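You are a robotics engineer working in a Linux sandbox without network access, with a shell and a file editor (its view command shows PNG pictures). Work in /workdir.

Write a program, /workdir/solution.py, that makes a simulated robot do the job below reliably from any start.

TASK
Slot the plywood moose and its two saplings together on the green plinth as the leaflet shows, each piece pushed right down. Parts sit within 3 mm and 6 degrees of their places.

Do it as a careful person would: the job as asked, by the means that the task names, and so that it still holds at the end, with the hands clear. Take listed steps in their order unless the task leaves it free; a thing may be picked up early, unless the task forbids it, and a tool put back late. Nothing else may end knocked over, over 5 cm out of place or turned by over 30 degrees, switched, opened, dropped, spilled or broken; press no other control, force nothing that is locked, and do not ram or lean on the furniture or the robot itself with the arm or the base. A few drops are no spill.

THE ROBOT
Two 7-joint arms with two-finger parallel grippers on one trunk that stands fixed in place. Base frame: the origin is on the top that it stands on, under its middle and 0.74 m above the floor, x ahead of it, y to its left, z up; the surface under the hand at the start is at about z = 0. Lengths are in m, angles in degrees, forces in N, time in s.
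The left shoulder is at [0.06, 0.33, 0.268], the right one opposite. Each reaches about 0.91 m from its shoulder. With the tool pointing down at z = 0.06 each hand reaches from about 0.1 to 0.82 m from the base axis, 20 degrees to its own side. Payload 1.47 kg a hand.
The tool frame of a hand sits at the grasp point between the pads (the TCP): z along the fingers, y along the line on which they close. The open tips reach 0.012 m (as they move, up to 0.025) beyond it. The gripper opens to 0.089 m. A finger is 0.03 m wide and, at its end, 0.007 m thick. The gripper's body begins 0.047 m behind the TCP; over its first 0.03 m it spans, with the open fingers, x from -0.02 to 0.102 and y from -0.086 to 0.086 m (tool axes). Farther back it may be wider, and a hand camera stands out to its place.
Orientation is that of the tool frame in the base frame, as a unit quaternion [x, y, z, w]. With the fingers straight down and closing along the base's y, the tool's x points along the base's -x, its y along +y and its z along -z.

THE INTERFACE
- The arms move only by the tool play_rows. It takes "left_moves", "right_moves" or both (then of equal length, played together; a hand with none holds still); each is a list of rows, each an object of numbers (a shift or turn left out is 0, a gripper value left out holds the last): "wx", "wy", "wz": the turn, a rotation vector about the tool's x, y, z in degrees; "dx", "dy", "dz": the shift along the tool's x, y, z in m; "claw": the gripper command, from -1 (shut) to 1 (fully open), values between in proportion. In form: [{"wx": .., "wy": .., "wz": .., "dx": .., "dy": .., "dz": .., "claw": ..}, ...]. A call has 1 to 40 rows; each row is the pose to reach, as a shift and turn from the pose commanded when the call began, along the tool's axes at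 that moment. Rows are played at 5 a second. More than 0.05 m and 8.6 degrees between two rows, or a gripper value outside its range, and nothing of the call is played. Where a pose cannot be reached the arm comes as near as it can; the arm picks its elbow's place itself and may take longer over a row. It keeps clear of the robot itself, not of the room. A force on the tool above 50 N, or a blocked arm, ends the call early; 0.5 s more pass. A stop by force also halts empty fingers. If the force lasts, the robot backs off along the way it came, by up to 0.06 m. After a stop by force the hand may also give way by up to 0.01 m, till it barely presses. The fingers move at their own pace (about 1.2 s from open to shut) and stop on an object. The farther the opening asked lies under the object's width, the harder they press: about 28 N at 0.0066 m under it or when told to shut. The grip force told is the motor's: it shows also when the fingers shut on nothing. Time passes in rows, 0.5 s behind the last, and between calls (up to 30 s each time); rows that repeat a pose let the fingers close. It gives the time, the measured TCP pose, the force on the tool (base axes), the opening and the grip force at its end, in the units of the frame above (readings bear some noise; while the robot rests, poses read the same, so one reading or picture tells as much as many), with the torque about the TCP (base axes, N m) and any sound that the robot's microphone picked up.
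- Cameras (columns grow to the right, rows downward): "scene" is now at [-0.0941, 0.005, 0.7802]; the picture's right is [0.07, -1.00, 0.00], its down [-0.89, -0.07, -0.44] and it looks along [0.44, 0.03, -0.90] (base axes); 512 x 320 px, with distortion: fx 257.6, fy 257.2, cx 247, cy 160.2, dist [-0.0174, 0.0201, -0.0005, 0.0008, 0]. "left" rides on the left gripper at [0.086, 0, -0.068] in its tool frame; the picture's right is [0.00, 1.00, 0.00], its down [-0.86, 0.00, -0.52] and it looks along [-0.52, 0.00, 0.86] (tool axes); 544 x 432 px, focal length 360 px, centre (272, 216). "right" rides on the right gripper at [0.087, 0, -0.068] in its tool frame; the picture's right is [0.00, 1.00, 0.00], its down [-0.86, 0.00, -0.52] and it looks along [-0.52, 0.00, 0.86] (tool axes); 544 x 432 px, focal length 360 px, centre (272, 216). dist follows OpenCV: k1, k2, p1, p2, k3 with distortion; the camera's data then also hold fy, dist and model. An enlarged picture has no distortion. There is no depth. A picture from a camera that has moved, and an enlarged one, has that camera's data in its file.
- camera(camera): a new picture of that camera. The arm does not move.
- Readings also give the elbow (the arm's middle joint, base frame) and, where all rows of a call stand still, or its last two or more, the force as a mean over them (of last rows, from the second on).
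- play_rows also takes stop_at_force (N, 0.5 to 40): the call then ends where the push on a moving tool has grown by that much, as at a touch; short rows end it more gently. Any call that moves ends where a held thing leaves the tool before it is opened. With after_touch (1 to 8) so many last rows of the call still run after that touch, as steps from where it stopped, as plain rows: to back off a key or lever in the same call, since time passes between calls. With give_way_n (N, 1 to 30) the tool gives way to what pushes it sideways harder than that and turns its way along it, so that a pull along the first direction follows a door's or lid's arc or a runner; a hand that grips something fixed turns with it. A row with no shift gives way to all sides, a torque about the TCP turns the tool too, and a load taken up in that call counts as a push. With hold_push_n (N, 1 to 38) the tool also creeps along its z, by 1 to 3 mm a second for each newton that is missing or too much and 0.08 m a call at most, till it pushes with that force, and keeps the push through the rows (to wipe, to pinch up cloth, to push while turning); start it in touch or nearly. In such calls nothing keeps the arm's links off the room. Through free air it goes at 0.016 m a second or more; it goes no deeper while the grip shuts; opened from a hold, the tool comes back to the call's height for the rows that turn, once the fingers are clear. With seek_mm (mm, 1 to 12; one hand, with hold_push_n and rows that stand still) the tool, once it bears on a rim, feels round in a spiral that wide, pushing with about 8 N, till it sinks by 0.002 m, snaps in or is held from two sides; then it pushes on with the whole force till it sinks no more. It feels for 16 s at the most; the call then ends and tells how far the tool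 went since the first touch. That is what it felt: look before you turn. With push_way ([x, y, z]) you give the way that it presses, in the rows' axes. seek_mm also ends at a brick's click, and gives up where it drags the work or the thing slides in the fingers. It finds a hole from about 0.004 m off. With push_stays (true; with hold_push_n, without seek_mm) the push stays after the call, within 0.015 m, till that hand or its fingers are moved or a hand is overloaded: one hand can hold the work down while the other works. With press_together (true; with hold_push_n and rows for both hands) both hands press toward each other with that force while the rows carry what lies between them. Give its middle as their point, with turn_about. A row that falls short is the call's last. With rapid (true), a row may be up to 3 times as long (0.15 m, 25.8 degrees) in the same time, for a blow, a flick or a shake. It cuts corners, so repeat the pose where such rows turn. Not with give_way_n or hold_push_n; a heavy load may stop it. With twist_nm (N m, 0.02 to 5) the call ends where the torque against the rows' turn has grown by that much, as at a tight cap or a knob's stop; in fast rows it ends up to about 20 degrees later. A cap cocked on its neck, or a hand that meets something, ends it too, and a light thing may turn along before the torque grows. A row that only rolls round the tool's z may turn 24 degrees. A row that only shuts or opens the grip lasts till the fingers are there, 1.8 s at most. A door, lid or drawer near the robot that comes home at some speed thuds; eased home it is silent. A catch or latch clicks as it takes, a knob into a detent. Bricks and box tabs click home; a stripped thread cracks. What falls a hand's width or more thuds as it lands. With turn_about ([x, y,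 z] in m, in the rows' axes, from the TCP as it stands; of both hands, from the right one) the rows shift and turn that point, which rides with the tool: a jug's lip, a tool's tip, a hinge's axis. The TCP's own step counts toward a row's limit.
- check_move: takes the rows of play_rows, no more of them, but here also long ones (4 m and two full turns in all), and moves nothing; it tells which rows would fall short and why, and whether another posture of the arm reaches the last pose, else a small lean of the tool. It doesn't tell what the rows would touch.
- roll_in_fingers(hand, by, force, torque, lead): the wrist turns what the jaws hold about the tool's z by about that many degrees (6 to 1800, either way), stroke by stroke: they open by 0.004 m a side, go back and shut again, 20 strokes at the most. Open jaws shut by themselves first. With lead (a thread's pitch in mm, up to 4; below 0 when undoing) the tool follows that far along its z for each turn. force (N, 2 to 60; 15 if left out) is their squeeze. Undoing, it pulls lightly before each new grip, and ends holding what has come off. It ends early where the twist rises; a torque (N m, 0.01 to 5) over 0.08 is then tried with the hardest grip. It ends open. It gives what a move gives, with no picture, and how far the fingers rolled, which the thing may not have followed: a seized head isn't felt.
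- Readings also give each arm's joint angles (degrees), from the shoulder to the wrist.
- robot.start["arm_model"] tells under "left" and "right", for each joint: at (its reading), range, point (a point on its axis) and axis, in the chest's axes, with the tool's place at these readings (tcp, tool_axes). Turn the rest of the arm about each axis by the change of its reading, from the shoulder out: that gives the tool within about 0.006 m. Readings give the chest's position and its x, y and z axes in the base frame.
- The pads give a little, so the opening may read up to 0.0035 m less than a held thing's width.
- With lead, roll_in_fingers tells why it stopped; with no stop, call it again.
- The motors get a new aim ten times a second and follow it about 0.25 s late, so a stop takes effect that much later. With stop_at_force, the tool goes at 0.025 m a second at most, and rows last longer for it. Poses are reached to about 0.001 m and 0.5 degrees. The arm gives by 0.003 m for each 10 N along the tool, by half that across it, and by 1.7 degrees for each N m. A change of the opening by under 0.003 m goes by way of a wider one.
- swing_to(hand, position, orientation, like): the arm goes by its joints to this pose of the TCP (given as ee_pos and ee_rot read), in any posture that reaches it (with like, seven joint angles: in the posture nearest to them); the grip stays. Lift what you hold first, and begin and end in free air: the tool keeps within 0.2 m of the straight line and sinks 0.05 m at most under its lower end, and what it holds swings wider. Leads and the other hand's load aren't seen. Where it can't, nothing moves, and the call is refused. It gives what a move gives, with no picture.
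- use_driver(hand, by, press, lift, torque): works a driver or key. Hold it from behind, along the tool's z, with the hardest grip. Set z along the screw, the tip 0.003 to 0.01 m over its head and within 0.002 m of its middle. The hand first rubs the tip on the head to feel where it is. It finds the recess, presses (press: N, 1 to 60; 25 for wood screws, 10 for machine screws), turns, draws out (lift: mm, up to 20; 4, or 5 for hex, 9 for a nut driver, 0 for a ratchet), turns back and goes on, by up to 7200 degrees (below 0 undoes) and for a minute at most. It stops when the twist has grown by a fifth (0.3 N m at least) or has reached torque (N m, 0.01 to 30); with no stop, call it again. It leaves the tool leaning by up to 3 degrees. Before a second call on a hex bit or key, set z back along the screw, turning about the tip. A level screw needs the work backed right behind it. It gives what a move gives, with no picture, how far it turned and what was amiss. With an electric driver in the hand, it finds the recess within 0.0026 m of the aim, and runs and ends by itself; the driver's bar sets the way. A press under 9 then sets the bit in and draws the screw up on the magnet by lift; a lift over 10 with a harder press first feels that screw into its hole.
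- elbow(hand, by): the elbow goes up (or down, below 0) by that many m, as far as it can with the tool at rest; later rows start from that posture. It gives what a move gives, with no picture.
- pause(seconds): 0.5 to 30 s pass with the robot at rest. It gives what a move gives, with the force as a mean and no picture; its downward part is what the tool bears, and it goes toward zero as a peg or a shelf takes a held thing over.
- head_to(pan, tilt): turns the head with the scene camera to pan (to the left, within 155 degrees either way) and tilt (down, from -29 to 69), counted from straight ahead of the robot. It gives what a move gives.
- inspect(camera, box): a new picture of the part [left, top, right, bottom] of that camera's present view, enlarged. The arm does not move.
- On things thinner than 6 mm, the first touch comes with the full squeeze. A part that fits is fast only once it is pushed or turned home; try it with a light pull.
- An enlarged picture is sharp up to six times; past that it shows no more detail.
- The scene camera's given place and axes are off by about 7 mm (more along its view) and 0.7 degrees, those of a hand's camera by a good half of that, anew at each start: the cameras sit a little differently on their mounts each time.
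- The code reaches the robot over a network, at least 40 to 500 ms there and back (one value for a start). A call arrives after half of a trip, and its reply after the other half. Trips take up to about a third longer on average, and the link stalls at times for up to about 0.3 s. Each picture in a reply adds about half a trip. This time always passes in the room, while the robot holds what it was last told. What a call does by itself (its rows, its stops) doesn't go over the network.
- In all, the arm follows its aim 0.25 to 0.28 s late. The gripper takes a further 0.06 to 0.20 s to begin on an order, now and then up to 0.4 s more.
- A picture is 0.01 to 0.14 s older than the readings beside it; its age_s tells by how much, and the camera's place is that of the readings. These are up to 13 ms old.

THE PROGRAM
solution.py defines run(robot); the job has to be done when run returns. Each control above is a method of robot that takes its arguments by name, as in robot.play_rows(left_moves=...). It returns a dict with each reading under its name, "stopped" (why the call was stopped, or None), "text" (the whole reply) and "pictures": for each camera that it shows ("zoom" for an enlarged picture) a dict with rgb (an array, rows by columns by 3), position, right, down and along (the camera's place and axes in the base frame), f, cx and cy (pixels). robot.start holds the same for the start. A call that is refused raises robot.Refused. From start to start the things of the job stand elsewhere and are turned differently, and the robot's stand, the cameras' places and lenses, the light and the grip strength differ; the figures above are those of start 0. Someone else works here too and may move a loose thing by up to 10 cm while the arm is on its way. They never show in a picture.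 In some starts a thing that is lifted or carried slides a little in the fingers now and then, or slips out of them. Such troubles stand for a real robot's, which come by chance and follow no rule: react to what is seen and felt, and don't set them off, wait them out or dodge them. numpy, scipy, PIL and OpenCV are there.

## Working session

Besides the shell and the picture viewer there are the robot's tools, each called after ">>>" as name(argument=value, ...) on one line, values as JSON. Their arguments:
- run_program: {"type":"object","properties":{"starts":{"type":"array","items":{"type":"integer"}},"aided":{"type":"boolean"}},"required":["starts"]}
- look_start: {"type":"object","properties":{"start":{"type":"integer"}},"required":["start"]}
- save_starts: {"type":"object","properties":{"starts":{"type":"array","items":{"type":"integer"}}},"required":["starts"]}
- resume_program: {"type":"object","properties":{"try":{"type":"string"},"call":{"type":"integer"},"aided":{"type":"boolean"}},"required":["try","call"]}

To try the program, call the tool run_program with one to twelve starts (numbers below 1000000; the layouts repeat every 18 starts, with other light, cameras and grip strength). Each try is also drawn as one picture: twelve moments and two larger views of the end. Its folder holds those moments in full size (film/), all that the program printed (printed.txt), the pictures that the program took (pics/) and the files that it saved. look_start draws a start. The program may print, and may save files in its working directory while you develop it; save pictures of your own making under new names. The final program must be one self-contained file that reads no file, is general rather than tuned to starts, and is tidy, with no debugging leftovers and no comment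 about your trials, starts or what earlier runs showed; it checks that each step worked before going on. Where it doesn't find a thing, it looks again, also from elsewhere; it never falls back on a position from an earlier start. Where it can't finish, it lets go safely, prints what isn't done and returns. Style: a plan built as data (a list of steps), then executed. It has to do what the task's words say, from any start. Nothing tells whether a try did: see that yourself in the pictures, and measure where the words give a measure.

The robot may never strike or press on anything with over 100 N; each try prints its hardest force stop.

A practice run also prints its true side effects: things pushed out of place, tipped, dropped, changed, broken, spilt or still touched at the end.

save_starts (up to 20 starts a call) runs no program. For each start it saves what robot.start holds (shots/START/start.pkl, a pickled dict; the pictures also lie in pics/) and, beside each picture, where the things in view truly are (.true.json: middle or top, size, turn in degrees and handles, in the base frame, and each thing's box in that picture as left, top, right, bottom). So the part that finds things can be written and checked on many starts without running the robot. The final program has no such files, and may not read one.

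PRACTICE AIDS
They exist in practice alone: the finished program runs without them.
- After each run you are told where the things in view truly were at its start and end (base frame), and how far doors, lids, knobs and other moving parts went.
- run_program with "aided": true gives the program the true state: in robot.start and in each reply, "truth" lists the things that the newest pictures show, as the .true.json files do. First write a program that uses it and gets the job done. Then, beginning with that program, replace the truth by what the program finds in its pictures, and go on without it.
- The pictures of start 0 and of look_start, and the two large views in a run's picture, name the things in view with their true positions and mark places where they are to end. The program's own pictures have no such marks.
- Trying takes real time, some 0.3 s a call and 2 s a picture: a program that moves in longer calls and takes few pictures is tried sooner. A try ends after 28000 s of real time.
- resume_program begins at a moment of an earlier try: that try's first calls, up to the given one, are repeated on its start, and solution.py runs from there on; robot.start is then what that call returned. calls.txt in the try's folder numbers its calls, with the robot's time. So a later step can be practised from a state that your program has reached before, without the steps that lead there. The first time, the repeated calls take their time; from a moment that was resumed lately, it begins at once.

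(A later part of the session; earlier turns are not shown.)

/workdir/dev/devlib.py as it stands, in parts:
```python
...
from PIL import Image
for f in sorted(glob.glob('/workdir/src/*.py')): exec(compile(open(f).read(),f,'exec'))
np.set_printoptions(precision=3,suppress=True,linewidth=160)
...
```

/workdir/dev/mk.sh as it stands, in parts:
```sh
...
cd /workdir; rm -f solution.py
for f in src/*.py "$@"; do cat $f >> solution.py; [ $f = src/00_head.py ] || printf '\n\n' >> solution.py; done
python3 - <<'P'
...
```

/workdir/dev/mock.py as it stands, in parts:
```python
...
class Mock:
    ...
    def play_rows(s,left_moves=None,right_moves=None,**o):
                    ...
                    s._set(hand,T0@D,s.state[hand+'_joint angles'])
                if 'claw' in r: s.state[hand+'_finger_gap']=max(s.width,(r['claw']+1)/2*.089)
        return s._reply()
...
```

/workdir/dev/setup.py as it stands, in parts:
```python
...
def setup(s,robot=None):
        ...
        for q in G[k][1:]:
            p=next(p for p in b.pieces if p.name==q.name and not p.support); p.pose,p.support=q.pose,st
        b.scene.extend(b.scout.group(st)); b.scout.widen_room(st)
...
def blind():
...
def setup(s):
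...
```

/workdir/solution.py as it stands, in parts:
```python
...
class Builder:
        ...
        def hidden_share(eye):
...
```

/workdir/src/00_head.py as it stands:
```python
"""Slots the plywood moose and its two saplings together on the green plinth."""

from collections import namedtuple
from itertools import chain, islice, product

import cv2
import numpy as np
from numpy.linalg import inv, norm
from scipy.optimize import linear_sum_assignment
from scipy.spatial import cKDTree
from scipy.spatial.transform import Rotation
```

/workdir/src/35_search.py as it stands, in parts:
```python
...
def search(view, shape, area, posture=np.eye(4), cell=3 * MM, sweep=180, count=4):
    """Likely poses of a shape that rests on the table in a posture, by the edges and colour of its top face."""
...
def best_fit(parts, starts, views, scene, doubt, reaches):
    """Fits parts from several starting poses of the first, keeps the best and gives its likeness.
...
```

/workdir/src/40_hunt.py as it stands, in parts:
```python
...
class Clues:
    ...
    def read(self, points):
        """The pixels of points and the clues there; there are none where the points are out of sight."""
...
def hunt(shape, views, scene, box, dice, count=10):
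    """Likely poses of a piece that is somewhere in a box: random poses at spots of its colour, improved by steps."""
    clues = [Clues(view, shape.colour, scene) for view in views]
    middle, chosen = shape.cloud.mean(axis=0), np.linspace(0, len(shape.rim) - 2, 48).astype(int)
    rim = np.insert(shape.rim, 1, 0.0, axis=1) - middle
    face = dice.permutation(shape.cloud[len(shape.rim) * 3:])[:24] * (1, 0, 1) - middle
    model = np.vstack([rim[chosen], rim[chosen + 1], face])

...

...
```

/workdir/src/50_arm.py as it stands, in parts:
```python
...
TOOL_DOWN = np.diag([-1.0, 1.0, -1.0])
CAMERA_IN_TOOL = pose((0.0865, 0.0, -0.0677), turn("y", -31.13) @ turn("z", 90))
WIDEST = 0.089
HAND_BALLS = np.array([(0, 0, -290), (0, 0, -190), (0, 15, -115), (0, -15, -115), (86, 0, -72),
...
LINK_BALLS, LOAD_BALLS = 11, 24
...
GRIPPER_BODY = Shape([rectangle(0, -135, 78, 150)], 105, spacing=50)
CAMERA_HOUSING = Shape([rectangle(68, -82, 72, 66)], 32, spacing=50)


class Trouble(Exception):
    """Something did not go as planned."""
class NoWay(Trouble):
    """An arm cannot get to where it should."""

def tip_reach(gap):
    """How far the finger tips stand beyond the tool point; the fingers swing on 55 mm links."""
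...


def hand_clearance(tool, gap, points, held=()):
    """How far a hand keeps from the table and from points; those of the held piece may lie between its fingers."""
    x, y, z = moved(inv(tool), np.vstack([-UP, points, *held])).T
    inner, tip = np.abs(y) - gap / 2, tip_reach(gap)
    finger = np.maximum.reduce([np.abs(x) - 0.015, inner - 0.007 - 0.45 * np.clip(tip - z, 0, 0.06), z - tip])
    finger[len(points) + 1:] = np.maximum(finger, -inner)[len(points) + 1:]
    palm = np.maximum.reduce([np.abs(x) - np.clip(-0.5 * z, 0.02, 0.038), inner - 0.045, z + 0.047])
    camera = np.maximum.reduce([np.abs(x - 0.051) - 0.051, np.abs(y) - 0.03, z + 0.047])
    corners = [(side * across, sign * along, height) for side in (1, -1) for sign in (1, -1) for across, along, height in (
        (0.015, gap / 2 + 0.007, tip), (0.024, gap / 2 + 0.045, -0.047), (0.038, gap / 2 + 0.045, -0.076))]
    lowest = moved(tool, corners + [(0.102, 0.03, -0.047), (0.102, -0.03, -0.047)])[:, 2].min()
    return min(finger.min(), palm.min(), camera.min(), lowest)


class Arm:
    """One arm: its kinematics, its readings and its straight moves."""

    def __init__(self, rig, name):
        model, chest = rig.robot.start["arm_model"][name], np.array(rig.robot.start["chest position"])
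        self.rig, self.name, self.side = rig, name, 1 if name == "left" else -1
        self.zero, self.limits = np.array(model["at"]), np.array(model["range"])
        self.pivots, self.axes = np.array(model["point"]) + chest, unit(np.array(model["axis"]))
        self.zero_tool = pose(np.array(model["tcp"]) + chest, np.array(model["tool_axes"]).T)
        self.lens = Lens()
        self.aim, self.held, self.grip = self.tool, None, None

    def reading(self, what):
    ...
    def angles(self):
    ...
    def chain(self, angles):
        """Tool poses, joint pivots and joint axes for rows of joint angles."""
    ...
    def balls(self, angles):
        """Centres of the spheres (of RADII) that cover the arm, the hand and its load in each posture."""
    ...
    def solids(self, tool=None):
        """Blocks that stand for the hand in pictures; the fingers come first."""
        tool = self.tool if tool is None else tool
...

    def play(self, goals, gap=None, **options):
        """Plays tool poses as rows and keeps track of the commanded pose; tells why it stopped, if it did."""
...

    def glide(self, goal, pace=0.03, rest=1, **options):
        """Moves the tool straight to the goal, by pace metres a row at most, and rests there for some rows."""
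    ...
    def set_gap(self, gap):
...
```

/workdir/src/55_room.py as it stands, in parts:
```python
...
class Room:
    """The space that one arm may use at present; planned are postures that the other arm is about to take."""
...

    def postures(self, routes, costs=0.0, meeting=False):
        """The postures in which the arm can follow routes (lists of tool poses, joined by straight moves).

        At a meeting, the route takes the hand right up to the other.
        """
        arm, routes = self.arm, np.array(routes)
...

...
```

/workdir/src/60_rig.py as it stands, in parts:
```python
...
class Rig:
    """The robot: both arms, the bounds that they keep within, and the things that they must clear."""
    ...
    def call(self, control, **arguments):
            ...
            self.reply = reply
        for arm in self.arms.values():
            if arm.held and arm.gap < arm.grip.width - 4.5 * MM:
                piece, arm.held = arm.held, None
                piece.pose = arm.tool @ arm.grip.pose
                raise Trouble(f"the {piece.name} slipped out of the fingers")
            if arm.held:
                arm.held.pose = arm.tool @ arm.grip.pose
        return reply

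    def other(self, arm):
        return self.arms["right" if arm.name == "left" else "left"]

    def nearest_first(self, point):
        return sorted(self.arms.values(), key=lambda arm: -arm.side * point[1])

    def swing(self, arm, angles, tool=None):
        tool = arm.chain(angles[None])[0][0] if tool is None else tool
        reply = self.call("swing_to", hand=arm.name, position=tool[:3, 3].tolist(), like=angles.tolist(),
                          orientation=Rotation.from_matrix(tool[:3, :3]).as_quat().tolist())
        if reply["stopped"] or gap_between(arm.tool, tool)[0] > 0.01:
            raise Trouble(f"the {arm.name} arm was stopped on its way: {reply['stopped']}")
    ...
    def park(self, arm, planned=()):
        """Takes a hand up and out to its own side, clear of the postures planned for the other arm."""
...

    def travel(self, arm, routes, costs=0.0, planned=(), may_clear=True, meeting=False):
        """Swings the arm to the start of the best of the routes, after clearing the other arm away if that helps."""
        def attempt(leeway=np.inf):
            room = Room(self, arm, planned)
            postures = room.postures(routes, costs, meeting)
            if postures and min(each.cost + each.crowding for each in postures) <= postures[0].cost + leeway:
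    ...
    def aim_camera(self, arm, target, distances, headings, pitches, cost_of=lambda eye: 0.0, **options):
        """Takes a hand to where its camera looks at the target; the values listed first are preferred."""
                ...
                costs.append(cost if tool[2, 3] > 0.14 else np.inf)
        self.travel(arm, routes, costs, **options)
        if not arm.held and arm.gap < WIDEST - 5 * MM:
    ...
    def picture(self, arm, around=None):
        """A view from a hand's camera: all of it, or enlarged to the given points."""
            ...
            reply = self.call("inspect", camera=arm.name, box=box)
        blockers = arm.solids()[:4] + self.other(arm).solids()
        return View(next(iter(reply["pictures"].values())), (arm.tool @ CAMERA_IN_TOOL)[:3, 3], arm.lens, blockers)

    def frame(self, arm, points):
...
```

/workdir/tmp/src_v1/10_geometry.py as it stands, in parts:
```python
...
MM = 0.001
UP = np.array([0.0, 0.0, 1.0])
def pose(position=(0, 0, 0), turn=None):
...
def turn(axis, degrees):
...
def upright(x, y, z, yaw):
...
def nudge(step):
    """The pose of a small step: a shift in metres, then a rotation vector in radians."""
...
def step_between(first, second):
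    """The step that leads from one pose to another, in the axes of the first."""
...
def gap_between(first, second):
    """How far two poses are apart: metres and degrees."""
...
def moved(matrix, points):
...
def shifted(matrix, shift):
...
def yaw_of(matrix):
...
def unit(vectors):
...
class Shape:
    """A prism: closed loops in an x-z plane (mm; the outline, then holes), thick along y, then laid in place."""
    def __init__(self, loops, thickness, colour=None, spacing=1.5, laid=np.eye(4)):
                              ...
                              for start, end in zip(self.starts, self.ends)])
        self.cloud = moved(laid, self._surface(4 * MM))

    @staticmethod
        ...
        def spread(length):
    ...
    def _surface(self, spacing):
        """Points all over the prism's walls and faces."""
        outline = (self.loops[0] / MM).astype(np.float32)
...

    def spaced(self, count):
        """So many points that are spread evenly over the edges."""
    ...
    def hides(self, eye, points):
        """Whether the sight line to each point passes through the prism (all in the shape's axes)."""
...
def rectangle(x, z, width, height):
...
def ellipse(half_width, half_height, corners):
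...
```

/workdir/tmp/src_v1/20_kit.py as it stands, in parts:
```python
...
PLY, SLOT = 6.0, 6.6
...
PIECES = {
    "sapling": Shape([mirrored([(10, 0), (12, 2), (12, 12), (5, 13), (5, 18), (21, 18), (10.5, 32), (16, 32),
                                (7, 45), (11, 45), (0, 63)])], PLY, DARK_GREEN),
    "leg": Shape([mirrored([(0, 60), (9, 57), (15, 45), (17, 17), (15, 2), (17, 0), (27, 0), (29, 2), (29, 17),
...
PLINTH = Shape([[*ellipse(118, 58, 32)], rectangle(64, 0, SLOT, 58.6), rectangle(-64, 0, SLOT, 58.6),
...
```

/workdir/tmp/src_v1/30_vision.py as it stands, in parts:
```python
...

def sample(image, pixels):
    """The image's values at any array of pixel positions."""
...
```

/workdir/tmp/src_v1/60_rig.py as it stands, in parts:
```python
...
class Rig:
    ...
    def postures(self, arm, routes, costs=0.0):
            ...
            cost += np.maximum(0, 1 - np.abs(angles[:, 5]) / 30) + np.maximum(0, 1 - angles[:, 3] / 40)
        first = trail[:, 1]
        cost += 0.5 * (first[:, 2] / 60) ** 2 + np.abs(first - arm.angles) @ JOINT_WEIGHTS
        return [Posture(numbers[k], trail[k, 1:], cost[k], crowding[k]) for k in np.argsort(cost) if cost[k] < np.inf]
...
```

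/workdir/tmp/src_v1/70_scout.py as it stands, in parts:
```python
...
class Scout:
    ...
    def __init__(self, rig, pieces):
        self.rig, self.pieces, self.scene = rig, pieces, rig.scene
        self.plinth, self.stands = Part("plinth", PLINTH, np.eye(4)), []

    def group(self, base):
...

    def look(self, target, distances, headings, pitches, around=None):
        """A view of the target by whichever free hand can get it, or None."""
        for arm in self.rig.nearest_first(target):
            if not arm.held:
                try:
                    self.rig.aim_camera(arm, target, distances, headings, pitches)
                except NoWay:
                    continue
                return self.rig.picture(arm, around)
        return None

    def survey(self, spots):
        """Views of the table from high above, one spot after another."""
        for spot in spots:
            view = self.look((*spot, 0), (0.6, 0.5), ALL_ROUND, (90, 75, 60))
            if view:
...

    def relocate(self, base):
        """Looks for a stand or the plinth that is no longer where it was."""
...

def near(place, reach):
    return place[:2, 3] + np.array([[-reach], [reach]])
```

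View /workdir/tmp/a.png

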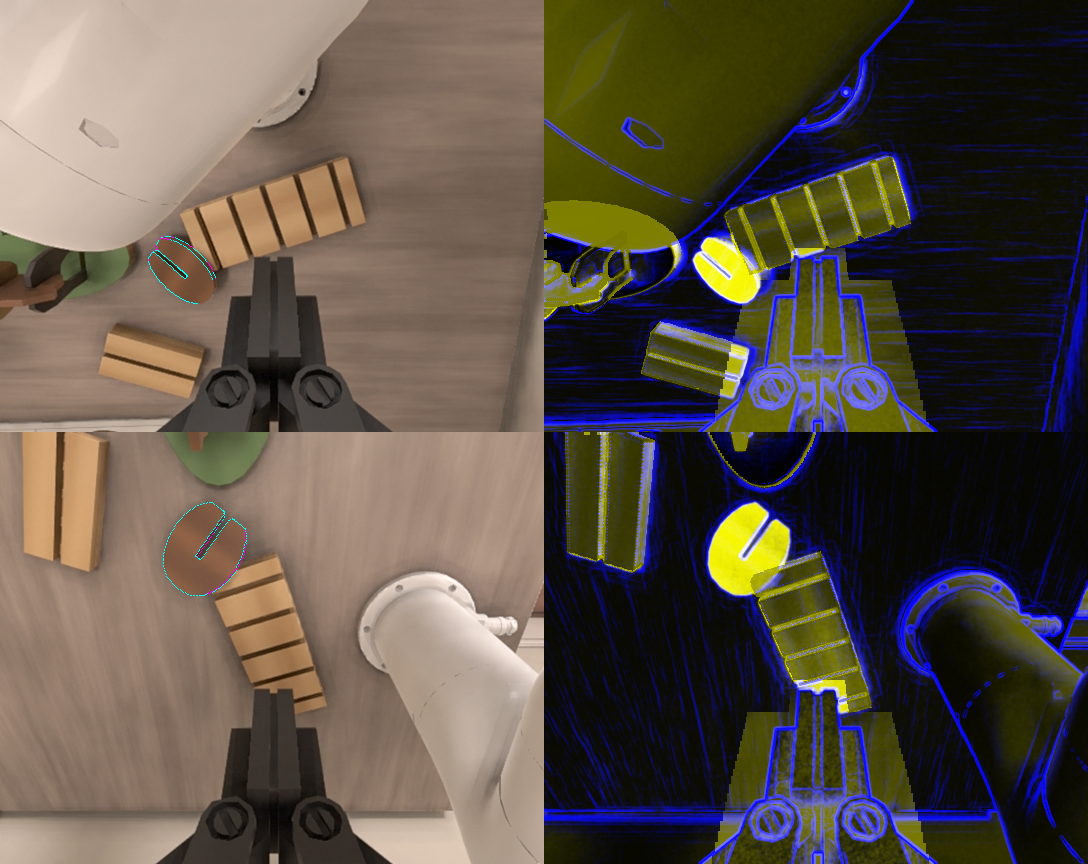

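```bash
cd /workdir; cat > src/75_grips.py <<'P'
# ---------------------------------------------------------------- grips

# pose: of the piece in the tool's axes; width: of the piece between the pads; cost: how poor a hold it is;
# on_top: whether the piece can be slotted in with it.
Grip = namedtuple("Grip", "pose width cost on_top")
PAD_HALF = 15 * MM


def grips_at(tips, width, cost, on_top=False):
    """The grip whose finger tips have a given pose on the piece, with the hand either way round."""
    return [Grip(inv(tips @ way @ pose((0, 0, -tip_reach(width)))), width, cost, on_top) for way in (np.eye(4), HALF_TURN)]


def top_grips(hold):
    """Grips on the faces from above, with the finger tips at a point of the outline's plane."""
    return [grip for tilt in (0, 12, -12, 24, -24)
            for grip in grips_at(pose((hold[0] * MM, 0, hold[1] * MM), turn("y", tilt) @ TOOL_DOWN), PLY * MM, abs(tilt) / 10, True)]


def face_grips(shape):
    """Grips on the faces from any side."""
    for angle, offset, depth in product(range(0, 360, 20), (0, 12, -12, 30, -30, 60, -60), (14, 9)):
        frame = pose(shape.middle, turn("y", angle) @ TOOL_DOWN) @ pose((offset * MM, 0, 0))
        x, _, z = moved(inv(frame), shape.inner).T
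        z = z[np.abs(x) < PAD_HALF - 2 * MM]
        if len(z) and np.sum(z < z.min() + depth * MM) >= 12:
            tips = frame @ pose((0, 0, z.min() + (depth - 2) * MM))
            yield from grips_at(tips, PLY * MM, 1 + (14 - depth) / 4 + 20 * norm(tips[:3, 3] - shape.middle))


def pinch(points):
    """What two pads meet of points given in their tips' axes: the middle, the width and how skew the contacts lie."""
    x, y, z = points[(np.abs(points[:, 0]) < PAD_HALF) & (points[:, 2] < 0)].T
    if len(y) < 4:
        return 0.0, 0.0, np.inf
    first, second = x[y < y.min() + 0.6 * MM], x[y > y.max() - 0.6 * MM]
    return (y.max() + y.min()) / 2, np.ptp(y), max(0, first.min() - second.max(), second.min() - first.max())


def edge_grips(shape):
    """Grips across the edges that come at either face, straight or aslant; the shallow ones suit a piece on the table."""
    for angle, face, (tilt, depth), offset in product(
            range(0, 180, 10), (90, -90), product((0, 20, -20, 40, -40), (1.8, 12)), range(-36, 37, 6)):
        frame = pose(shape.middle, turn("y", angle) @ turn("x", face) @ turn("z", 90))
        lead = pose((offset * MM, 0, depth * MM), turn("y", tilt)) @ pose((np.sign(tilt) * PAD_HALF, 0, 0))
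        middle, width, skew = pinch(moved(inv(frame @ lead), shape.walls))
        if not 0.018 < width < WIDEST - 9 * MM or skew > 0.1 * width:
            continue
        nearby = [pinch(moved(inv(frame @ pose((error * MM, 0, 0)) @ lead), shape.walls)) for error in (2, -2)]
        if all(abs(other - width) < 1.3 * MM for _, other, _ in nearby):
            tips = frame @ lead @ pose((0, middle, 0))
            poorness = abs(tilt) / (12 if depth < PLY else 30) + (depth < PLY) + 20 * skew / width
            yield from grips_at(tips, width, 1 + poorness + 30 * norm(tips[:3, 3] - shape.middle))


@cache
def rim_grips(shape):
    return sorted(chain(face_grips(shape), edge_grips(shape)), key=lambda grip: grip.cost)


@cache
def hand_points(gap):
    """Points on the surface of a hand with this opening (mm), in its tool's axes."""
    return np.vstack([moved(place, shape.cloud) for shape, place in hand_blocks(gap * MM)])


def can_share(shape, giver, taker):
    """Whether a hand can come to a piece with one grip while the other hand has it in another, and that one then leave."""
    for moving, staying, slacks in ((taker, giver, (14, 0)), (giver, taker, (10, 0))):
        points = moved(inv(staying.pose), hand_points(round(staying.width / MM)))
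        points = points[norm(points - shape.middle, axis=1) < 0.2]
        for back, slack in [(0, slacks[1])] + [(back, slacks[0]) for back in (0, 0.02, 0.05)]:
            tool, gap = inv(moving.pose) @ pose((0, 0, -back)), min(moving.width + slack * MM, WIDEST)
            if hand_clearance(tool, gap, points, [shape.cloud] * (slack > 0)) < 2 * MM:
                return False
    return True


def meeting_poses(giver, taker, side):
    """Poses of a piece in mid-air at which the giver comes from its side and the taker from the other, both from above."""
    first, second = giver.pose[2, :3], taker.pose[2, :3]
    across = unit(side * (second - first))
    up = -(first + second) - 0.05 * giver.pose[0, :3]
    up = unit(up - across * (up @ across))
    squared = pose(turn=np.array([np.cross(across, up), across, up])) @ pose(-inv(giver.pose)[:3, 3])
    return [pose((x, 0, z), turn("z", yaw) @ turn("y", lean) @ turn("x", tip)) @ squared
            for (x, z), yaw, lean, tip in product(((0.3, 0.32), (0.24, 0.27)), (0, 30, -30), (0, -30, 30), (0, 25, -25))]
P
cat > src/80_build.py <<'P'
# ---------------------------------------------------------------- the job

# seat: x, y, z of the piece's foot on the plinth (mm) and its turn; depth: how far it slides into its slot;
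# hold: where on the piece the finger tips go (x, z); push: the force that takes it right down (none on the
# neck and head, which overhang the legs).
Step = namedtuple("Step", "piece seat depth hold push")
PLAN = [
    Step("sapling", (16, 43, 10, 0), 12, (0, 39), 5),
    Step("sapling", (-16, -43, 10, 0), 12, (0, 39), 5),
    Step("leg", (64, 0, 10, 90), 12, (0, 78), 5),
    Step("leg", (-64, 0, 10, 90), 12, (0, 78), 5),
    Step("body", (0, 0, 80, 0), 34, (32, 40), 5),
    Step("belly rib", (-32, 0, 84, 90), 50, (0, 57), 5),
    Step("belly rib", (0, 0, 84, 90), 51, (0, 57), 5),
    Step("shoulder rib", (32, 0, 78, 90), 68, (0, 72), 5),
    Step("scarf", (92, 0, 110, 90), 44, (0, 51), 0),
    Step("muzzle", (158, 0, 118, 90), 37, (0, 42), 0),
    Step("antlers", (124, 0, 132, 90), 34, (0, 38), 0),
]
ATTEMPTS = 7
IN_FINGERS = spread((5, 0.3, 5), (0.2, 8, 0.2))
SLIDING = np.array([1, 0, 1, 0, 1, 0])
RELEASE_SLACK = 8 * MM
Option = namedtuple("Option", "cost arm grip way gap")


def resting_pose(piece):
    """The pose in which the fingers get a piece: they set it upright if it leans in a stand."""
    return upright(*piece.pose[:3, 3], yaw_of(piece.pose)) if piece.support else piece.pose


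def least_costs(postures, count):
    """For each of so many routes, the cost of its best posture."""
    costs = np.full(count, np.inf)
    np.minimum.at(costs, [each.route for each in postures], [each.cost for each in postures])
    return costs


class Planner:
    """Works out how a piece is best taken, passed from hand to hand and brought to its seat."""

    def __init__(self, rig, plinth, step, piece):
        self.rig, self.plinth, self.step, self.piece = rig, plinth, step, piece
        self.tops, self.missed = top_grips(step.hold), []

    @property
    def others(self):
        return [part for part in self.rig.scene if part is not self.piece]

    @property
    def seats(self):
        """The poses in which the piece is in its place; all but the body fit either way round."""
        seat = self.plinth.pose @ upright(*np.array(self.step.seat[:3]) * MM, self.step.seat[3])
        return [seat] if self.step.piece == "body" else [seat, seat @ HALF_TURN]

    def misfit(self):
        """How far the piece is from its seat: metres at its foot, and degrees."""
        return min((gap_between(seat, self.piece.pose) for seat in self.seats), key=lambda gap: gap[1])

    def route(self, place, grip, way=UP):
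        """Tool poses from above everything near a place down to the piece in it, the last stretch against the way out."""
        close = shifted(place, 0.05 * way)
        tops = [part.corners[:, 2].max() for part in self.others
                if norm(part.corners[:, :2] - close[:2, 3], axis=1).min() < 0.15]
        rise = max(tops + [0.1]) + 0.03 - moved(close, self.piece.shape.corners)[:, 2].min()
        return [each @ inv(grip.pose) for each in (shifted(close, max(rise, 0) * UP), close, place)]

    def surroundings(self, place):
        """Points on the other things within a hand's reach of a place, and on the piece in it."""
        points = np.vstack([moved(part.pose, part.shape.cloud) for part in self.others])
        return points[norm(points[:, :2] - place[:2, 3], axis=1) < 0.24], [moved(place, self.piece.shape.cloud)]

    @staticmethod
    def has_room(route, grip, gap, surroundings):
        """Whether a hand with this opening can follow a route and then shut."""
        high, close, at = route
        tools = [at + share * (close - at) for share in (0, 0.3, 0.7)] + [close + share * (high - close) for share in (0, 0.4)]
        return (hand_floor(at, grip.width) > 0.5 * MM
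                and all(min(hand_clearance(tool, gap, *surroundings), hand_floor(tool, gap)) > 0.5 * MM for tool in tools))

    def ways_in(self, grips):
        """The routes to the seats with each grip, and their costs: endless where the hand has no room."""
        routes, costs, around = [], [], self.surroundings(self.seats[0])
        for grip, seat in product(grips, self.seats):
            routes.append(self.route(seat, grip))
            costs.append(0 if self.has_room(routes[-1], grip, grip.width + RELEASE_SLACK, around) else np.inf)
        return routes, costs

    def reach_cost(self, arm, place):
        return 6 * max(0, 0.05 - arm.side * place[1, 3])

    def placing_costs(self, grips):
        """For each arm, what it costs to seat the piece with each of the grips."""
        routes, costs = self.ways_in(grips)
        return {arm: least_costs(Room(self.rig, arm).postures(routes, costs), len(routes)).reshape(len(grips), -1).min(axis=1)
                + self.reach_cost(arm, self.seats[0]) for arm in self.rig.arms.values()}

    def outlook(self, placing, arm, grip):
        """What it costs to get from a grip to the seat: at once, by one hand-over, or by more."""
        at_once = [cost for top, cost in zip(self.tops, placing[arm]) if top is grip and cost < np.inf]
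        takers = sorted(zip(placing[self.rig.other(arm)] + [top.cost for top in self.tops], self.tops), key=lambda pair: pair[0])
        shared = (10 + cost for cost, top in takers if cost < np.inf and can_share(self.piece.shape, grip, top))
        return next(chain(at_once, shared), 25)

    def snagging(self, place, way):
        """The share of the piece that other things would hold back if it were drawn out of a place along a way."""
        points = moved(place, self.piece.shape.inner[::2]) + 2 * MM * way
        return hidden_share(points[0] + 100 * way, points, self.others)

    def openings(self, place, grips):
        """The grips for which a hand has room at a place: each with its way out, its opening and its cost."""
        around, piece = self.surroundings(place), self.piece
        lean = 2 * piece.shape.high[1] * abs(piece.pose[2, 1]) if piece.support else 0
        for grip in grips:
            tool = place @ inv(grip.pose)
            if tool[2, 2] > -0.25 or hand_floor(tool, grip.width) < 0.5 * MM:
                continue
            ways = [UP] if piece.support or tool[2, 2] < -0.99 else [UP, -tool[:3, 2]]
            for slack, way in product((14, 7), ways):
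                gap = min(grip.width + slack * MM + lean, WIDEST)
                if self.has_room(self.route(place, grip, way), grip, gap, around):
                    snagging = 0 if piece.support else self.snagging(place, way)
                    misses = sum(np.all(np.array(gap_between(tool, missed)) < (0.012, 25)) for missed in self.missed)
                    if snagging < 0.25:
                        yield Option(grip.cost + (14 - slack) / 3 + 30 * snagging + 3 * misses, None, grip, way, gap)
                        break

    def takings(self):
        """The ways of taking the piece from where it is, the best first."""
        place, placing = resting_pose(self.piece), self.placing_costs(self.tops)
        grips = self.tops + ([] if self.piece.support else rim_grips(self.piece.shape))
        openings, options = list(islice(self.openings(place, grips), 120)), []
        routes = [self.route(place, each.grip, each.way) for each in openings]
        for arm in self.rig.arms.values() if routes else []:
            costs = least_costs(Room(self.rig, arm).postures(routes, [each.cost for each in openings]), len(routes))
            options += [openings[k]._replace(arm=arm, cost=costs[k] + self.reach_cost(arm, place)
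                                             + self.outlook(placing, arm, openings[k].grip))
                        for k in np.argsort(costs)[:40] if costs[k] < np.inf]
        return sorted(options, key=lambda option: option.cost)

    def passings(self, giver):
        """The grips with which the other hand can take the piece over, the best first."""
        taker, shape, placing = self.rig.other(giver), self.piece.shape, self.placing_costs(self.tops)
        shared = (grip for grip in self.tops + rim_grips(shape) if can_share(shape, giver.grip, grip))
        costs = [(grip.cost + self.outlook(placing, taker, grip), grip) for grip in islice(shared, 24)]
        return [grip for _, grip in sorted(costs, key=lambda pair: pair[0])]


class Builder:
    """Carries out the steps of the plan."""

    def __init__(self, robot):
        self.rig = Rig(robot)
        self.scout = Scout(self.rig, [Part(step.piece, PIECES[step.piece]) for step in PLAN])
        self.plinth, self.scene = self.scout.plinth, self.rig.scene
        self.jobs = [Planner(self.rig, self.plinth, step, piece) for step, piece in zip(PLAN, self.scout.pieces)]

    def choose_heading(self):
        """The plinth is the same either way round; the head goes where it has more room."""
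        def awkwardness(place):
            self.plinth.pose = place
            waiting = [job for job in self.jobs if job.piece.support]
            moose = np.vstack([moved(job.seats[0], job.piece.shape.corners) for job in self.jobs])
            around = np.vstack([CAMERA_POST] + [job.piece.corners for job in waiting if job.step.piece != "body"])
            crowding = 100 * max(0, 0.08 - cKDTree(around).query(moose)[0].min())
            return crowding + sum(min([50] + [each.cost for each in job.takings()]) for job in waiting[-3:])

        self.plinth.pose = min((self.plinth.pose, self.plinth.pose @ HALF_TURN), key=awkwardness)

    def sight(self, arm, piece):
        """Looks from the hand that comes for a piece at whether it is still there, and brings its pose up to date."""
        stand = piece.support
        views = [self.rig.picture(arm, np.vstack([part.corners for part in self.scout.group(stand or piece)]))]
        if stand and not self.scout.confirm(stand, views):
            raise Moved(stand)
        if not best_fit([piece], [piece.pose], views, self.scene, IN_SLOT if stand else spread(1, 1), FINE):
            self.scout.lose(piece)
            raise Trouble(f"the {piece.name} is not where it was")

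    def grasp(self, arm, piece, grip, tool, gap):
        """Feels the way in to a piece and shuts the fingers on it."""
        if arm.glide(tool, pace=0.004, rest=2, stop_at_force=5):
            raise Trouble(f"the fingers met something on their way to the {piece.name}")
        arm.set_gap(0)
        if arm.gap < EMPTY or abs(arm.gap + 1.5 * MM - grip.width) > 3 * MM + 0.06 * grip.width:
            arm.set_gap(gap)
            raise Trouble(f"the fingers missed the {piece.name}")

    def fetch(self, job):
        """Lifts a piece from where it is."""
        piece = job.piece
        for _, arm, grip, way, gap in job.takings()[:8]:
            with suppress(NoWay):
                arm.set_gap(gap)
                self.rig.travel(arm, [job.route(resting_pose(piece), grip, way)])
                break
        else:
            raise NoWay(f"no hand can take the {piece.name}")
        self.sight(arm, piece)
        high, close, _ = job.route(resting_pose(piece), grip, way)
        arm.exit = [high[:3, 3] - close[:3, 3]]
        if arm.glide(close, pace=0.015, rest=2):
            raise Trouble(f"the hand met something above the {piece.name}")
        self.sight(arm, piece)
        tool = resting_pose(piece) @ inv(grip.pose)
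        arm.exit.insert(0, 0.05 * way)
        job.missed.append(tool)
        self.grasp(arm, piece, grip, tool, gap)
        arm.held, arm.grip, piece.support = piece, grip, None
        if arm.glide(shifted(arm.aim, arm.exit[0]), pace=0.005, rest=0, stop_at_force=6):
            arm.glide(tool, pace=0.005, stop_at_force=6)
            arm.let_go(gap)
            self.scout.lose(piece)
            raise Trouble(f"the {piece.name} is caught")
        arm.exit.pop(0)
        arm.back_out()
        job.missed.pop()

    def regard(self, arm, views, doubt, starts):
        """Finds from views how a hand holds its piece."""
        piece = arm.held
        if not best_fit([piece], starts, views, self.scene, doubt, (5,) + FINE):
            box = arm.tool[:3, 3] + np.array([[-0.1], [0.1]])
            if not self.scout.spot_piece(piece, views, box):
                raise Trouble(f"the {piece.name} is not seen in the fingers")
        arm.grip = arm.grip._replace(pose=inv(arm.tool) @ piece.pose)

    def meet(self, giver, grip):
        """Brings a held piece to where the other hand can take it with a grip, and that hand up before it."""
        rig, taker = self.rig, self.rig.other(giver)
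        places = meeting_poses(giver.grip, grip, giver.side)
        giving = [[place @ inv(giver.grip.pose) @ pose((0, 0, -back)) for back in (0, 0.08)] for place in places]
        taking = [[place @ inv(grip.pose) @ pose((0, 0, -back)) for back in (0.1, 0)] for place in places]
        postures = Room(rig, taker).postures(taking)
        chosen = rig.travel(giver, giving, least_costs(postures, len(places))).route
        taker.set_gap(min(grip.width + 14 * MM, WIDEST))
        rig.travel(taker, [taking[chosen]], may_clear=False, meeting=True)

    def hand_over(self, job, giver):
        """Passes a piece to the other hand in mid-air."""
        rig, piece, taker = self.rig, job.piece, self.rig.other(giver)
        for grip in job.passings(giver)[:5]:
            with suppress(NoWay):
                self.meet(giver, grip)
                views = [rig.picture(arm, piece.corners) for arm in (giver, taker)]
                starts = [piece.pose @ pose(piece.shape.middle, turn("y", angle)) @ pose(-piece.shape.middle) for angle in (0, 10, -10)]
                self.regard(giver, views, spread(4, 6), starts)
                if can_share(piece.shape, giver.grip, grip):
                    break
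        else:
            raise Stuck(f"the {piece.name} cannot be passed to the other hand")
        tool = piece.pose @ inv(grip.pose)
        taker.glide(tool @ pose((0, 0, -0.05)), pace=0.015, rest=2)
        taker.exit = [-0.1 * tool[:3, 2]]
        self.regard(giver, [rig.picture(arm, piece.corners) for arm in (giver, taker)], spread(2, 3), [piece.pose])
        self.grasp(taker, piece, grip, piece.pose @ inv(grip.pose), taker.gap)
        taker.held, taker.grip, taker.exit, giver.exit = piece, grip, [], [-0.08 * giver.aim[:3, 2]]
        giver.let_go(min(giver.grip.width + 10 * MM, WIDEST))
        giver.back_out()

    def watch(self, job, arm, seat, planned):
        """Takes the free hand to where it sees the held piece's face go into its slot; gives the hands that look on."""
        shape, hovering = job.piece.shape, shifted(seat, (job.step.depth + 4) * MM * UP)
        points = moved(hovering, shape.spaced(60) * (1, 0, 1))
        blockers = self.scout.group(self.plinth) + arm.solids(hovering @ inv(arm.grip.pose))
        headings = yaw_of(seat) + np.array([side + aside for aside in (20, -20, 0, 40, -40, 55, -55) for side in (90, -90)])
        distance = 0.2 + (shape.high[0] - shape.low[0]) / 3
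        try:
            self.rig.aim_camera(self.rig.other(arm), hovering[:3, 3] + 0.006 * UP, distance + np.array([0, 0.08, 0.18]), headings,
                                (35, 22, 50), lambda eye: 6 * hidden_share(eye, points, blockers), planned=planned, may_clear=False)
        except NoWay:
            return [arm]
        return [arm, self.rig.other(arm)]

    def measure(self, job, arm, grip, eyes):
        """Looks at the held piece and at the plinth, and brings both up to date."""
        piece = job.piece
        around = np.vstack([piece.corners, moved(job.seats[0], piece.shape.corners * (1.3, 8, 1))])
        views = [self.rig.picture(each, around) for each in eyes]
        if not self.scout.confirm(self.plinth, views):
            raise Moved(self.plinth)
        self.regard(arm, views, IN_FINGERS, [arm.tool @ grip.pose @ nudge(step_between(grip.pose, arm.grip.pose) * SLIDING)])

    def place(self, job, arm):
        """Takes the held piece over its slot, lowers it in, pushes it right down and lets go."""
        step, piece, grip = job.step, job.piece, arm.grip
        routes, costs = job.ways_in([grip])
        posture = self.rig.travel(arm, routes, costs)
        eyes = self.watch(job, arm, job.seats[posture.route], [posture.angles])

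        def raised(millimetres):
            return shifted(job.seats[posture.route], millimetres * MM * UP) @ inv(arm.grip.pose)

        def height():
            return (piece.pose[2, 3] - job.seats[0][2, 3]) / MM

        self.measure(job, arm, grip, eyes)
        top = routes[posture.route][0][2, 3]
        arm.exit = [(top - raised(step.depth)[2, 3]) * UP]
        arm.glide(raised(step.depth + 12), rest=0)
        arm.glide(raised(step.depth + 4), pace=0.002, rest=3)
        self.measure(job, arm, grip, eyes)
        arm.exit.insert(0, step.depth * MM * UP)
        arm.play([raised(step.depth + 3 - k) for k in range(10)] + [raised(step.depth - 6)], stop_at_force=4)
        if height() > step.depth - 3:
            arm.play([arm.aim] * 5, hold_push_n=10, seek_mm=3, push_way=(-arm.aim[2, :3]).tolist())
        if height() > step.depth - 1.5:
            raise Trouble(f"the {piece.name} did not go into its slot")
        for _ in range(3):
            arm.glide(shifted(arm.aim, -(height() + 0.7) * MM * UP), pace=0.002, rest=3, stop_at_force=max(4, step.push + 2))
            if step.push:
                arm.play([arm.aim] * 6, hold_push_n=step.push, push_way=(-arm.aim[2, :3]).tolist())
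            self.measure(job, arm, grip, eyes)
            if height() < 0.8:
                break
        else:
            raise Trouble(f"the {piece.name} did not go right down")
        arm.exit = [0.03 * UP, max(0, top - arm.aim[2, 3] - 0.03) * UP]
        arm.let_go(grip.width + RELEASE_SLACK)
        piece.support = self.plinth
        arm.back_out()
        around = np.vstack([part.corners for part in self.scout.group(self.plinth)])
        self.check(job, [self.rig.picture(each, around) for each in eyes])

    def check(self, job, views):
        """Makes sure from views that a piece sits in its seat."""
        piece = job.piece
        self.scout.confirm(self.plinth, views)
        starts = [piece.pose, min(job.seats, key=lambda seat: gap_between(seat, piece.pose)[1])]
        if not best_fit([piece], starts, views, self.scene, spread(1.5, 1.5), FINE) or not is_seated(job):
            self.scout.lose(piece)
            raise Trouble(f"the {piece.name} is not seen in its seat")

    def set_down(self, job, arm):
        """Lowers the held piece onto a free part of the table and lets go."""
        piece, taken = job.piece, cKDTree(np.vstack([CAMERA_POST] + [part.corners for part in job.others])[:, :2])
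        places, costs = [], []
        for x, y, yaw in product((0.2, 0.28, 0.36), np.arange(-0.36, 0.37, 0.06), range(0, 360, 90)):
            place = upright(x, y, 0, yaw) @ pose(turn=TOOL_DOWN) @ arm.grip.pose
            corners = moved(place, piece.shape.corners)
            places.append(shifted(place, -min(corners[:, 2].min(), -tip_reach(arm.gap) - MM) * UP))
            costs.append(5 * tightness(taken.query(corners[:, :2])[0].min() / 3 - 0.015))
        routes = [job.route(place, arm.grip) for place in places]
        high, close, at = routes[self.rig.travel(arm, routes, costs).route]
        arm.exit = [0.05 * UP, high[:3, 3] - close[:3, 3]]
        arm.glide(close, rest=0)
        arm.glide(at, pace=0.004, stop_at_force=4)
        arm.let_go(min(arm.grip.width + 14 * MM, WIDEST))
        self.scout.lose(piece)
        arm.back_out()

    def advance(self, job):
        """Does the next thing that brings a piece nearer to its seat."""
        piece, arm = job.piece, self.rig.holder()
        if self.scout.strayed:
            self.scout.relocate()
        elif piece not in self.scene:
            self.scout.find_loose(piece)
            piece.support = self.plinth if is_seated(job) else None
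        elif arm is None:
            self.fetch(job)
        elif arm.grip.on_top and job.placing_costs([arm.grip])[arm][0] < np.inf:
            self.place(job, arm)
        else:
            self.hand_over(job, arm)

    def carry_out(self, job):
        """Gets a piece into its seat, whatever goes wrong on the way."""
        troubles = 0
        for _ in range(4 * ATTEMPTS):
            try:
                self.rig.back_off()
                if job.piece.support is self.plinth:
                    return
                self.advance(job)
            except Trouble as trouble:
                troubles += 1
                print(f"{job.step.piece}: {trouble}")
                if isinstance(trouble, Moved):
                    self.scout.strayed = trouble.base
                if isinstance(trouble, Stuck) and self.rig.holder():
                    with suppress(Trouble):
                        self.set_down(job, self.rig.holder())
                if troubles == ATTEMPTS:
                    break
        raise Trouble(f"the {job.step.piece} could not be put in its place")


def is_seated(job):
    distance, degrees = job.misfit()
    return distance < 2.2 * MM and degrees < 5


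def run(robot):
    builder = Builder(robot)
    builder.scout.find_kit()
    builder.choose_heading()
    for job in builder.jobs:
        builder.carry_out(job)
    for arm in builder.rig.arms.values():
        builder.rig.park(arm)
P
python3 - <<'P'
def sub(f,old,new):
    s=open('/workdir/src/'+f).read(); assert s.count(old)==1,(f,old,s.count(old)); open('/workdir/src/'+f,'w').write(s.replace(old,new))
sub('00_head.py','from itertools','from contextlib import suppress\nfrom functools import cache\nfrom itertools')
sub('10_geometry.py','''        self.cloud = moved(laid, self._surface(4 * MM))
''','''        self.walls, self.inner = self._surface(4 * MM)
        across = np.array([0, self.half, 0])
        self.cloud = moved(laid, np.vstack([self.walls, self.inner + across, self.inner - across]))
        self.middle = self.inner.mean(axis=0)
''')
s=open('/workdir/src/10_geometry.py').read()
old=s[s.index('        """Points all over the prism'):s.index('    def spaced')]
sub('10_geometry.py',old,'''        """Points all over the prism's walls, and all over its middle plane."""
        outline = (self.loops[0] / MM).astype(np.float32)
        grid = product(*(np.arange(low + spacing / 2, high, spacing) for low, high in zip(self.low, self.high)))
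        levels = np.linspace(-self.half, self.half, int(2 * self.half / spacing) + 2)
        return (np.array([(x, y, z) for x, z in self.rim for y in levels]),
                np.array([(x, 0, z) for x, z in grid if cv2.pointPolygonTest(outline, (x / MM, z / MM), False) > 0]))

''')
sub('40_hunt.py','''    middle, chosen = shape.cloud.mean(axis=0), np''','''    middle, chosen = shape.middle, np''')
sub('40_hunt.py','dice.permutation(shape.cloud[len(shape.rim) * 3:])[:24] * (1, 0, 1) - middle','dice.permutation(shape.inner)[:24] - middle')
sub('30_vision.py','''def sample(image''','''def hidden_share(eye, points, parts):
    """The share of the points that the parts hide from an eye."""
    hidden = [part.shape.hides(moved(inv(part.pose), eye), moved(inv(part.pose), points)) for part in parts]
    return float(np.any(hidden, axis=0).mean())


def sample(image''')
# arm
sub('50_arm.py','''def tip_reach(''','''class Stuck(Trouble):
    """Nothing more can be done with a piece as it is held."""


class Moved(Trouble):
    """A stand or the plinth is no longer where it was."""

    def __init__(self, base):
        super().__init__(f"the {base.name} is not where it was")
        self.base = base


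def tip_reach(''')
s=open('/workdir/src/50_arm.py').read()
old=s[s.index('def hand_clearance'):s.index('class Arm')]
sub('50_arm.py',old,'''def hand_clearance(tool, gap, points, held=()):
    """How far a hand keeps from points; those of the held piece may lie between its fingers."""
    x, y, z = moved(inv(tool), np.vstack([-UP, points, *held])).T
    inner, tip = np.abs(y) - gap / 2, tip_reach(gap)
    finger = np.maximum.reduce([np.abs(x) - 0.015, inner - 0.007 - 0.45 * np.clip(tip - z, 0, 0.06), z - tip])
    finger[len(points) + 1:] = np.maximum(finger, -inner)[len(points) + 1:]
    palm = np.maximum.reduce([np.abs(x) - np.clip(-0.5 * z, 0.02, 0.038), inner - 0.045, z + 0.047])
    camera = np.maximum.reduce([np.abs(x - 0.051) - 0.051, np.abs(y) - 0.03, z + 0.047])
    return min(finger.min(), palm.min(), camera.min())


def hand_floor(tool, gap):
    """The height of a hand's lowest point."""
    blocks = ((0.015, gap / 2 + 0.007, tip_reach(gap)), (0.024, gap / 2 + 0.045, -0.047), (0.038, gap / 2 + 0.045, -0.076))
    x, y, z = tool[2, :3]
    return tool[2, 3] + min(0.102 * x - 0.03 * abs(y) - 0.047 * z, *(c * z - a * abs(x) - b * abs(y) for a, b, c in blocks))


def hand_blocks(gap):
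    """Shapes that stand for a hand, with their poses in its tool's axes; the fingers come first."""
    fingers = [(shape, pose((0, sign * (gap / 2 + shape.half), tip_reach(gap) + MM)))
               for shape in (PAD, FINGER_BACK) for sign in (1, -1)]
    return fingers + [(GRIPPER_BODY, np.eye(4)), (CAMERA_HOUSING, np.eye(4))]


''')
s=open('/workdir/src/50_arm.py').read()
old=s[s.index('        """Blocks that stand for the hand in pictures'):s.index('    def play(')]
sub('50_arm.py',old,'''        """Blocks that stand for the hand in pictures."""
        return [Part("hand", shape, (self.tool if tool is None else tool) @ place) for shape, place in hand_blocks(self.gap)]

''')
sub('50_arm.py','self.aim, self.held, self.grip = self.tool, None, None','self.aim, self.held, self.grip, self.exit = self.tool, None, None, []')
sub('50_arm.py','WIDEST = 0.089','WIDEST, EMPTY = 0.089, 0.0015')
sub('50_arm.py','CAMERA_HOUSING = Shape([rectangle(68, -82, 72, 66)], 32, spacing=50)\n','CAMERA_HOUSING = Shape([rectangle(68, -82, 72, 66)], 32, spacing=50)\nLINK_BLOCK = Shape([ellipse(55, 55, 8)], 90, spacing=50)\n')
s=open('/workdir/src/50_arm.py').read().rstrip()
open('/workdir/src/50_arm.py','w').write(s+'''

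    def let_go(self, gap):
        self.held = None
        self.set_gap(gap)

    def back_out(self):
        """Goes back by the shifts that lead out of where the hand is, slowly but for the last."""
        while self.exit:
            shift = self.exit.pop(0)
            self.glide(shifted(self.aim, shift), pace=0.008 if self.exit else 0.02, rest=int(not self.exit))
''')
# rig
s=open('/workdir/src/60_rig.py').read()
old=s[s.index('        for arm in self.arms.values():\n            if arm.held and'):s.index('    def other(')]
sub('60_rig.py',old,'''        for arm in self.arms.values():
            if arm.held:
                arm.held.pose = arm.tool @ arm.grip.pose
            if arm.held and arm.gap < EMPTY:
                piece, arm.held = arm.held, None
                self.scene.remove(piece)
                raise Trouble(f"the {piece.name} slipped out of the fingers")
        return reply

    def holder(self):
        return next((arm for arm in self.arms.values() if arm.held), None)

    def back_off(self):
        """Takes the hands out of wherever a step that was cut short has left them."""
        for arm in self.arms.values():
            if gap_between(arm.aim, arm.tool)[0] > 3 * MM:
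                arm.aim = arm.tool
            arm.back_out()

''')
sub('60_rig.py','def travel(self, arm, routes, costs=0.0, planned=(), may_clear=True, meeting=False):','def travel(self, arm, routes, costs=0.0, planned=(), may_clear=True, **wishes):')
sub('60_rig.py','room.postures(routes, costs, meeting)','room.postures(routes, costs, **wishes)')
sub('60_rig.py','self.travel(arm, routes, costs, **options)','self.travel(arm, routes, costs, looking=True, **options)')
sub('60_rig.py','''        blockers = arm.solids()[:4] + self.other(arm).solids()
        return View(next(iter(reply["pictures"].values())), (arm.tool @ CAMERA_IN_TOOL)[:3, 3], arm.lens, blockers)
''','''        camera = arm.tool @ CAMERA_IN_TOOL
        links = np.vstack([each.balls(each.angles[None])[0, :LINK_BALLS + 2] for each in self.arms.values()])
        blockers = [Part("arm", LINK_BLOCK, pose(centre, camera[:3, :3] @ turn("x", 90)))
                    for centre in links if unit(centre - camera[:3, 3]) @ camera[:3, 2] > 0.5]
        blockers += arm.solids()[:4] + self.other(arm).solids()
        return View(next(iter(reply["pictures"].values())), camera[:3, 3], arm.lens, blockers)
''')
# room
sub('55_room.py','def postures(self, routes, costs=0.0, meeting=False):','def postures(self, routes, costs=0.0, meeting=False, looking=False):')
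sub('55_room.py','''        At a meeting, the route takes the hand right up to the other.
''','''        At a meeting, the route takes the hand right up to the other. For looking, the arm should keep out of the picture.
''')
sub('55_room.py','''        first = trail[:, 1]
''','''        if looking:
            cameras = routes[numbers, 0] @ CAMERA_IN_TOOL
            offsets = balls[:, :LINK_BALLS] - cameras[:, None, :3, 3]
            aside = np.arccos(np.einsum("nka,na->nk", unit(offsets), cameras[:, :3, 2])) - 0.055 / norm(offsets, axis=2)
            cost += 4 * np.maximum(0, 1 - aside.min(axis=1) / 0.5) ** 2
        first = trail[:, 1]
''')
# scout
sub('70_scout.py','''        self.plinth, self.stands = Part("plinth", PLINTH, np.eye(4)), []
''','''        self.plinth, self.stands, self.strayed = Part("plinth", PLINTH, np.eye(4)), [], None
        self.dice = np.random.default_rng(0)
''')
sub('70_scout.py','def look(self, target, distances, headings, pitches, around=None):','def look(self, target, distances, headings, pitches, around=None, **options):')
sub('70_scout.py','''            if not arm.held:
                try:
                    self.rig.aim_camera(arm, target, distances, headings, pitches)
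                except NoWay:
                    continue
                return self.rig.picture(arm, around)
        return None
''','''            if not arm.held:
                with suppress(NoWay):
                    self.rig.aim_camera(arm, target, distances, headings, pitches, **options)
                    return self.rig.picture(arm, around)
        return None

    def look_round(self, target, distances, pitches, around=None, **options):
        """Views of the target from up to four sides."""
        views = [self.look(target, distances, heading + np.array([0, 25, -25]), pitches, around, **options)
                 for heading in (0, 90, 180, 270)]
        return [view for view in views if view]
''')
s=open('/workdir/src/70_scout.py').read()
old=s[s.index('    def relocate('):s.index('def near(')]
sub('70_scout.py',old,'''    def relocate(self):
        """Looks for the stand or the plinth that is no longer where it was."""
        base = self.strayed
        last = levelled(base.pose)
        for view in self.survey(last[:2, 3] + shift for shift in ((0, 0), (0, 0.1), (0, -0.1), (-0.08, 0))):
            starts = [start @ way for start in search(view, base.shape, near(last, 0.25)) for way in (np.eye(4), HALF_TURN)]
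            starts = [start for start in starts if gap_between(last, start)[1] < 90]
            if best_fit(self.group(base), [last] + starts, [view], self.scene, ON_TABLE, (4, 2, 1)) > 0.33:
                self.strayed = None
                return
        raise Trouble(f"the {base.name} was not found again")

    def lose(self, piece):
        """Forgets where a piece is."""
        piece.support = None
        self.scene.remove(piece)

    def spot_piece(self, piece, views, box):
        """Whether the views show a piece, in any pose, within a box; it is given that pose."""
        others = [part for part in self.scene if part is not piece]
        taken = np.array([moved(part.pose, part.shape.middle) for part in others])
        starts = [start for start in hunt(piece.shape, views, others, box, self.dice)
                  if norm(taken - moved(start, piece.shape.middle), axis=1).min() > 5 * MM]
        return best_fit([piece], starts, views, others, spread(5, 8), (4,) + FINE)

    def find_loose(self, piece):
        """Looks for a piece around where it was last seen, then all over the table."""
        spots = [] if piece.pose is None else [moved(piece.pose, piece.shape.middle)[:2]]
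        for spot in spots + SURVEY_SPOTS:
            views = self.look_round((*spot, 0.04), (0.42, 0.5), (62, 75))
            piece.pose = upright(*spot, 0, 0)
            if self.spot_piece(piece, views, np.c_[near(piece.pose, 0.3), (0.003, 0.22)]):
                middle, points = moved(piece.pose, piece.shape.middle), moved(piece.pose, piece.shape.inner[::4])
                distance = 0.2 + norm(piece.shape.high - piece.shape.low) / 2
                views = self.look_round(middle, (distance, distance + 0.08), (50, 65, 35), middle + 1.3 * (piece.corners - middle),
                                        cost_of=lambda eye: 6 * hidden_share(eye, points, self.scene))
                if self.spot_piece(piece, views, middle + np.array([[-0.06], [0.06]])) > 0.3:
                    self.scene.append(piece)
                    return
        raise Trouble(f"the {piece.name} was not found")


''')
P
cat > dev/dry.py <<'P'
import sys; sys.path.insert(0,'dev')
from setup import *
blind()
for s in map(int,sys.argv[1:]) if sys.argv[1:] else range(18):
    t=time.time(); b=setup(s); b.choose_heading(); out=[]
    for job in b.jobs:
        n=b.rig.robot.swings; p=job.piece
        try:
            b.fetch(job); o=b.rig.holder().name[0]
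            while p.support is not b.plinth: b.advance(job); o+='>'*(p.support is None)
            out.append(f'{o}{b.rig.robot.swings-n}')
        except Trouble as e:
            import traceback; out.append('['+','.join(f.name for f in traceback.extract_tb(e.__traceback__)[1:4])+' '+str(e)[4:9]+']')
            for a in b.rig.arms.values(): a.held=None
            b.rig.back_off()
            p.pose=job.seats[0]; p.support=b.plinth
            if p not in b.scene: b.scene.append(p)
    print(s,' '.join(out),f'{time.time()-t:.0f}s',b.rig.robot.log[:2],'blindwatch',BL,flush=True); BL.clear()
P
cat >> dev/setup.py <<'P'
BL=[]
_w=Builder.watch
def _watch(self,job,*a):
    r=_w(self,job,*a)
    if len(r)<2: BL.append(job.step.piece)
    return r
Builder.watch=_watch
_g=Builder.grasp
def _grasp(self,arm,piece,grip,*a):
    self.rig.robot.width=grip.width; _g(self,arm,piece,grip,*a)
Builder.grasp=_grasp
P
sed -i 's/b.pieces/b.scout.pieces/' dev/setup.py
sed -i "s/s.state\[hand+'_finger_gap'\]=max(s.width,(r\['claw'\]+1)\/2\*.089)/s.state[hand+'_finger_gap']=s.width if r['claw']==-1 else (r['claw']+1)\/2*.089/" dev/mock.py
time python3 dev/dry.py 0 2
```

```text
0 r4 r5 l4 l3 l4 l5 l3 l3 r4 r3 r3 15s [] blindwatch []
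2 r4 r3 l4 l3 l4 l3 l4 l4 l4 l4 l5 17s [] blindwatch []
real	0m33.771s
user	0m33.044s
sys	0m0.791s
```

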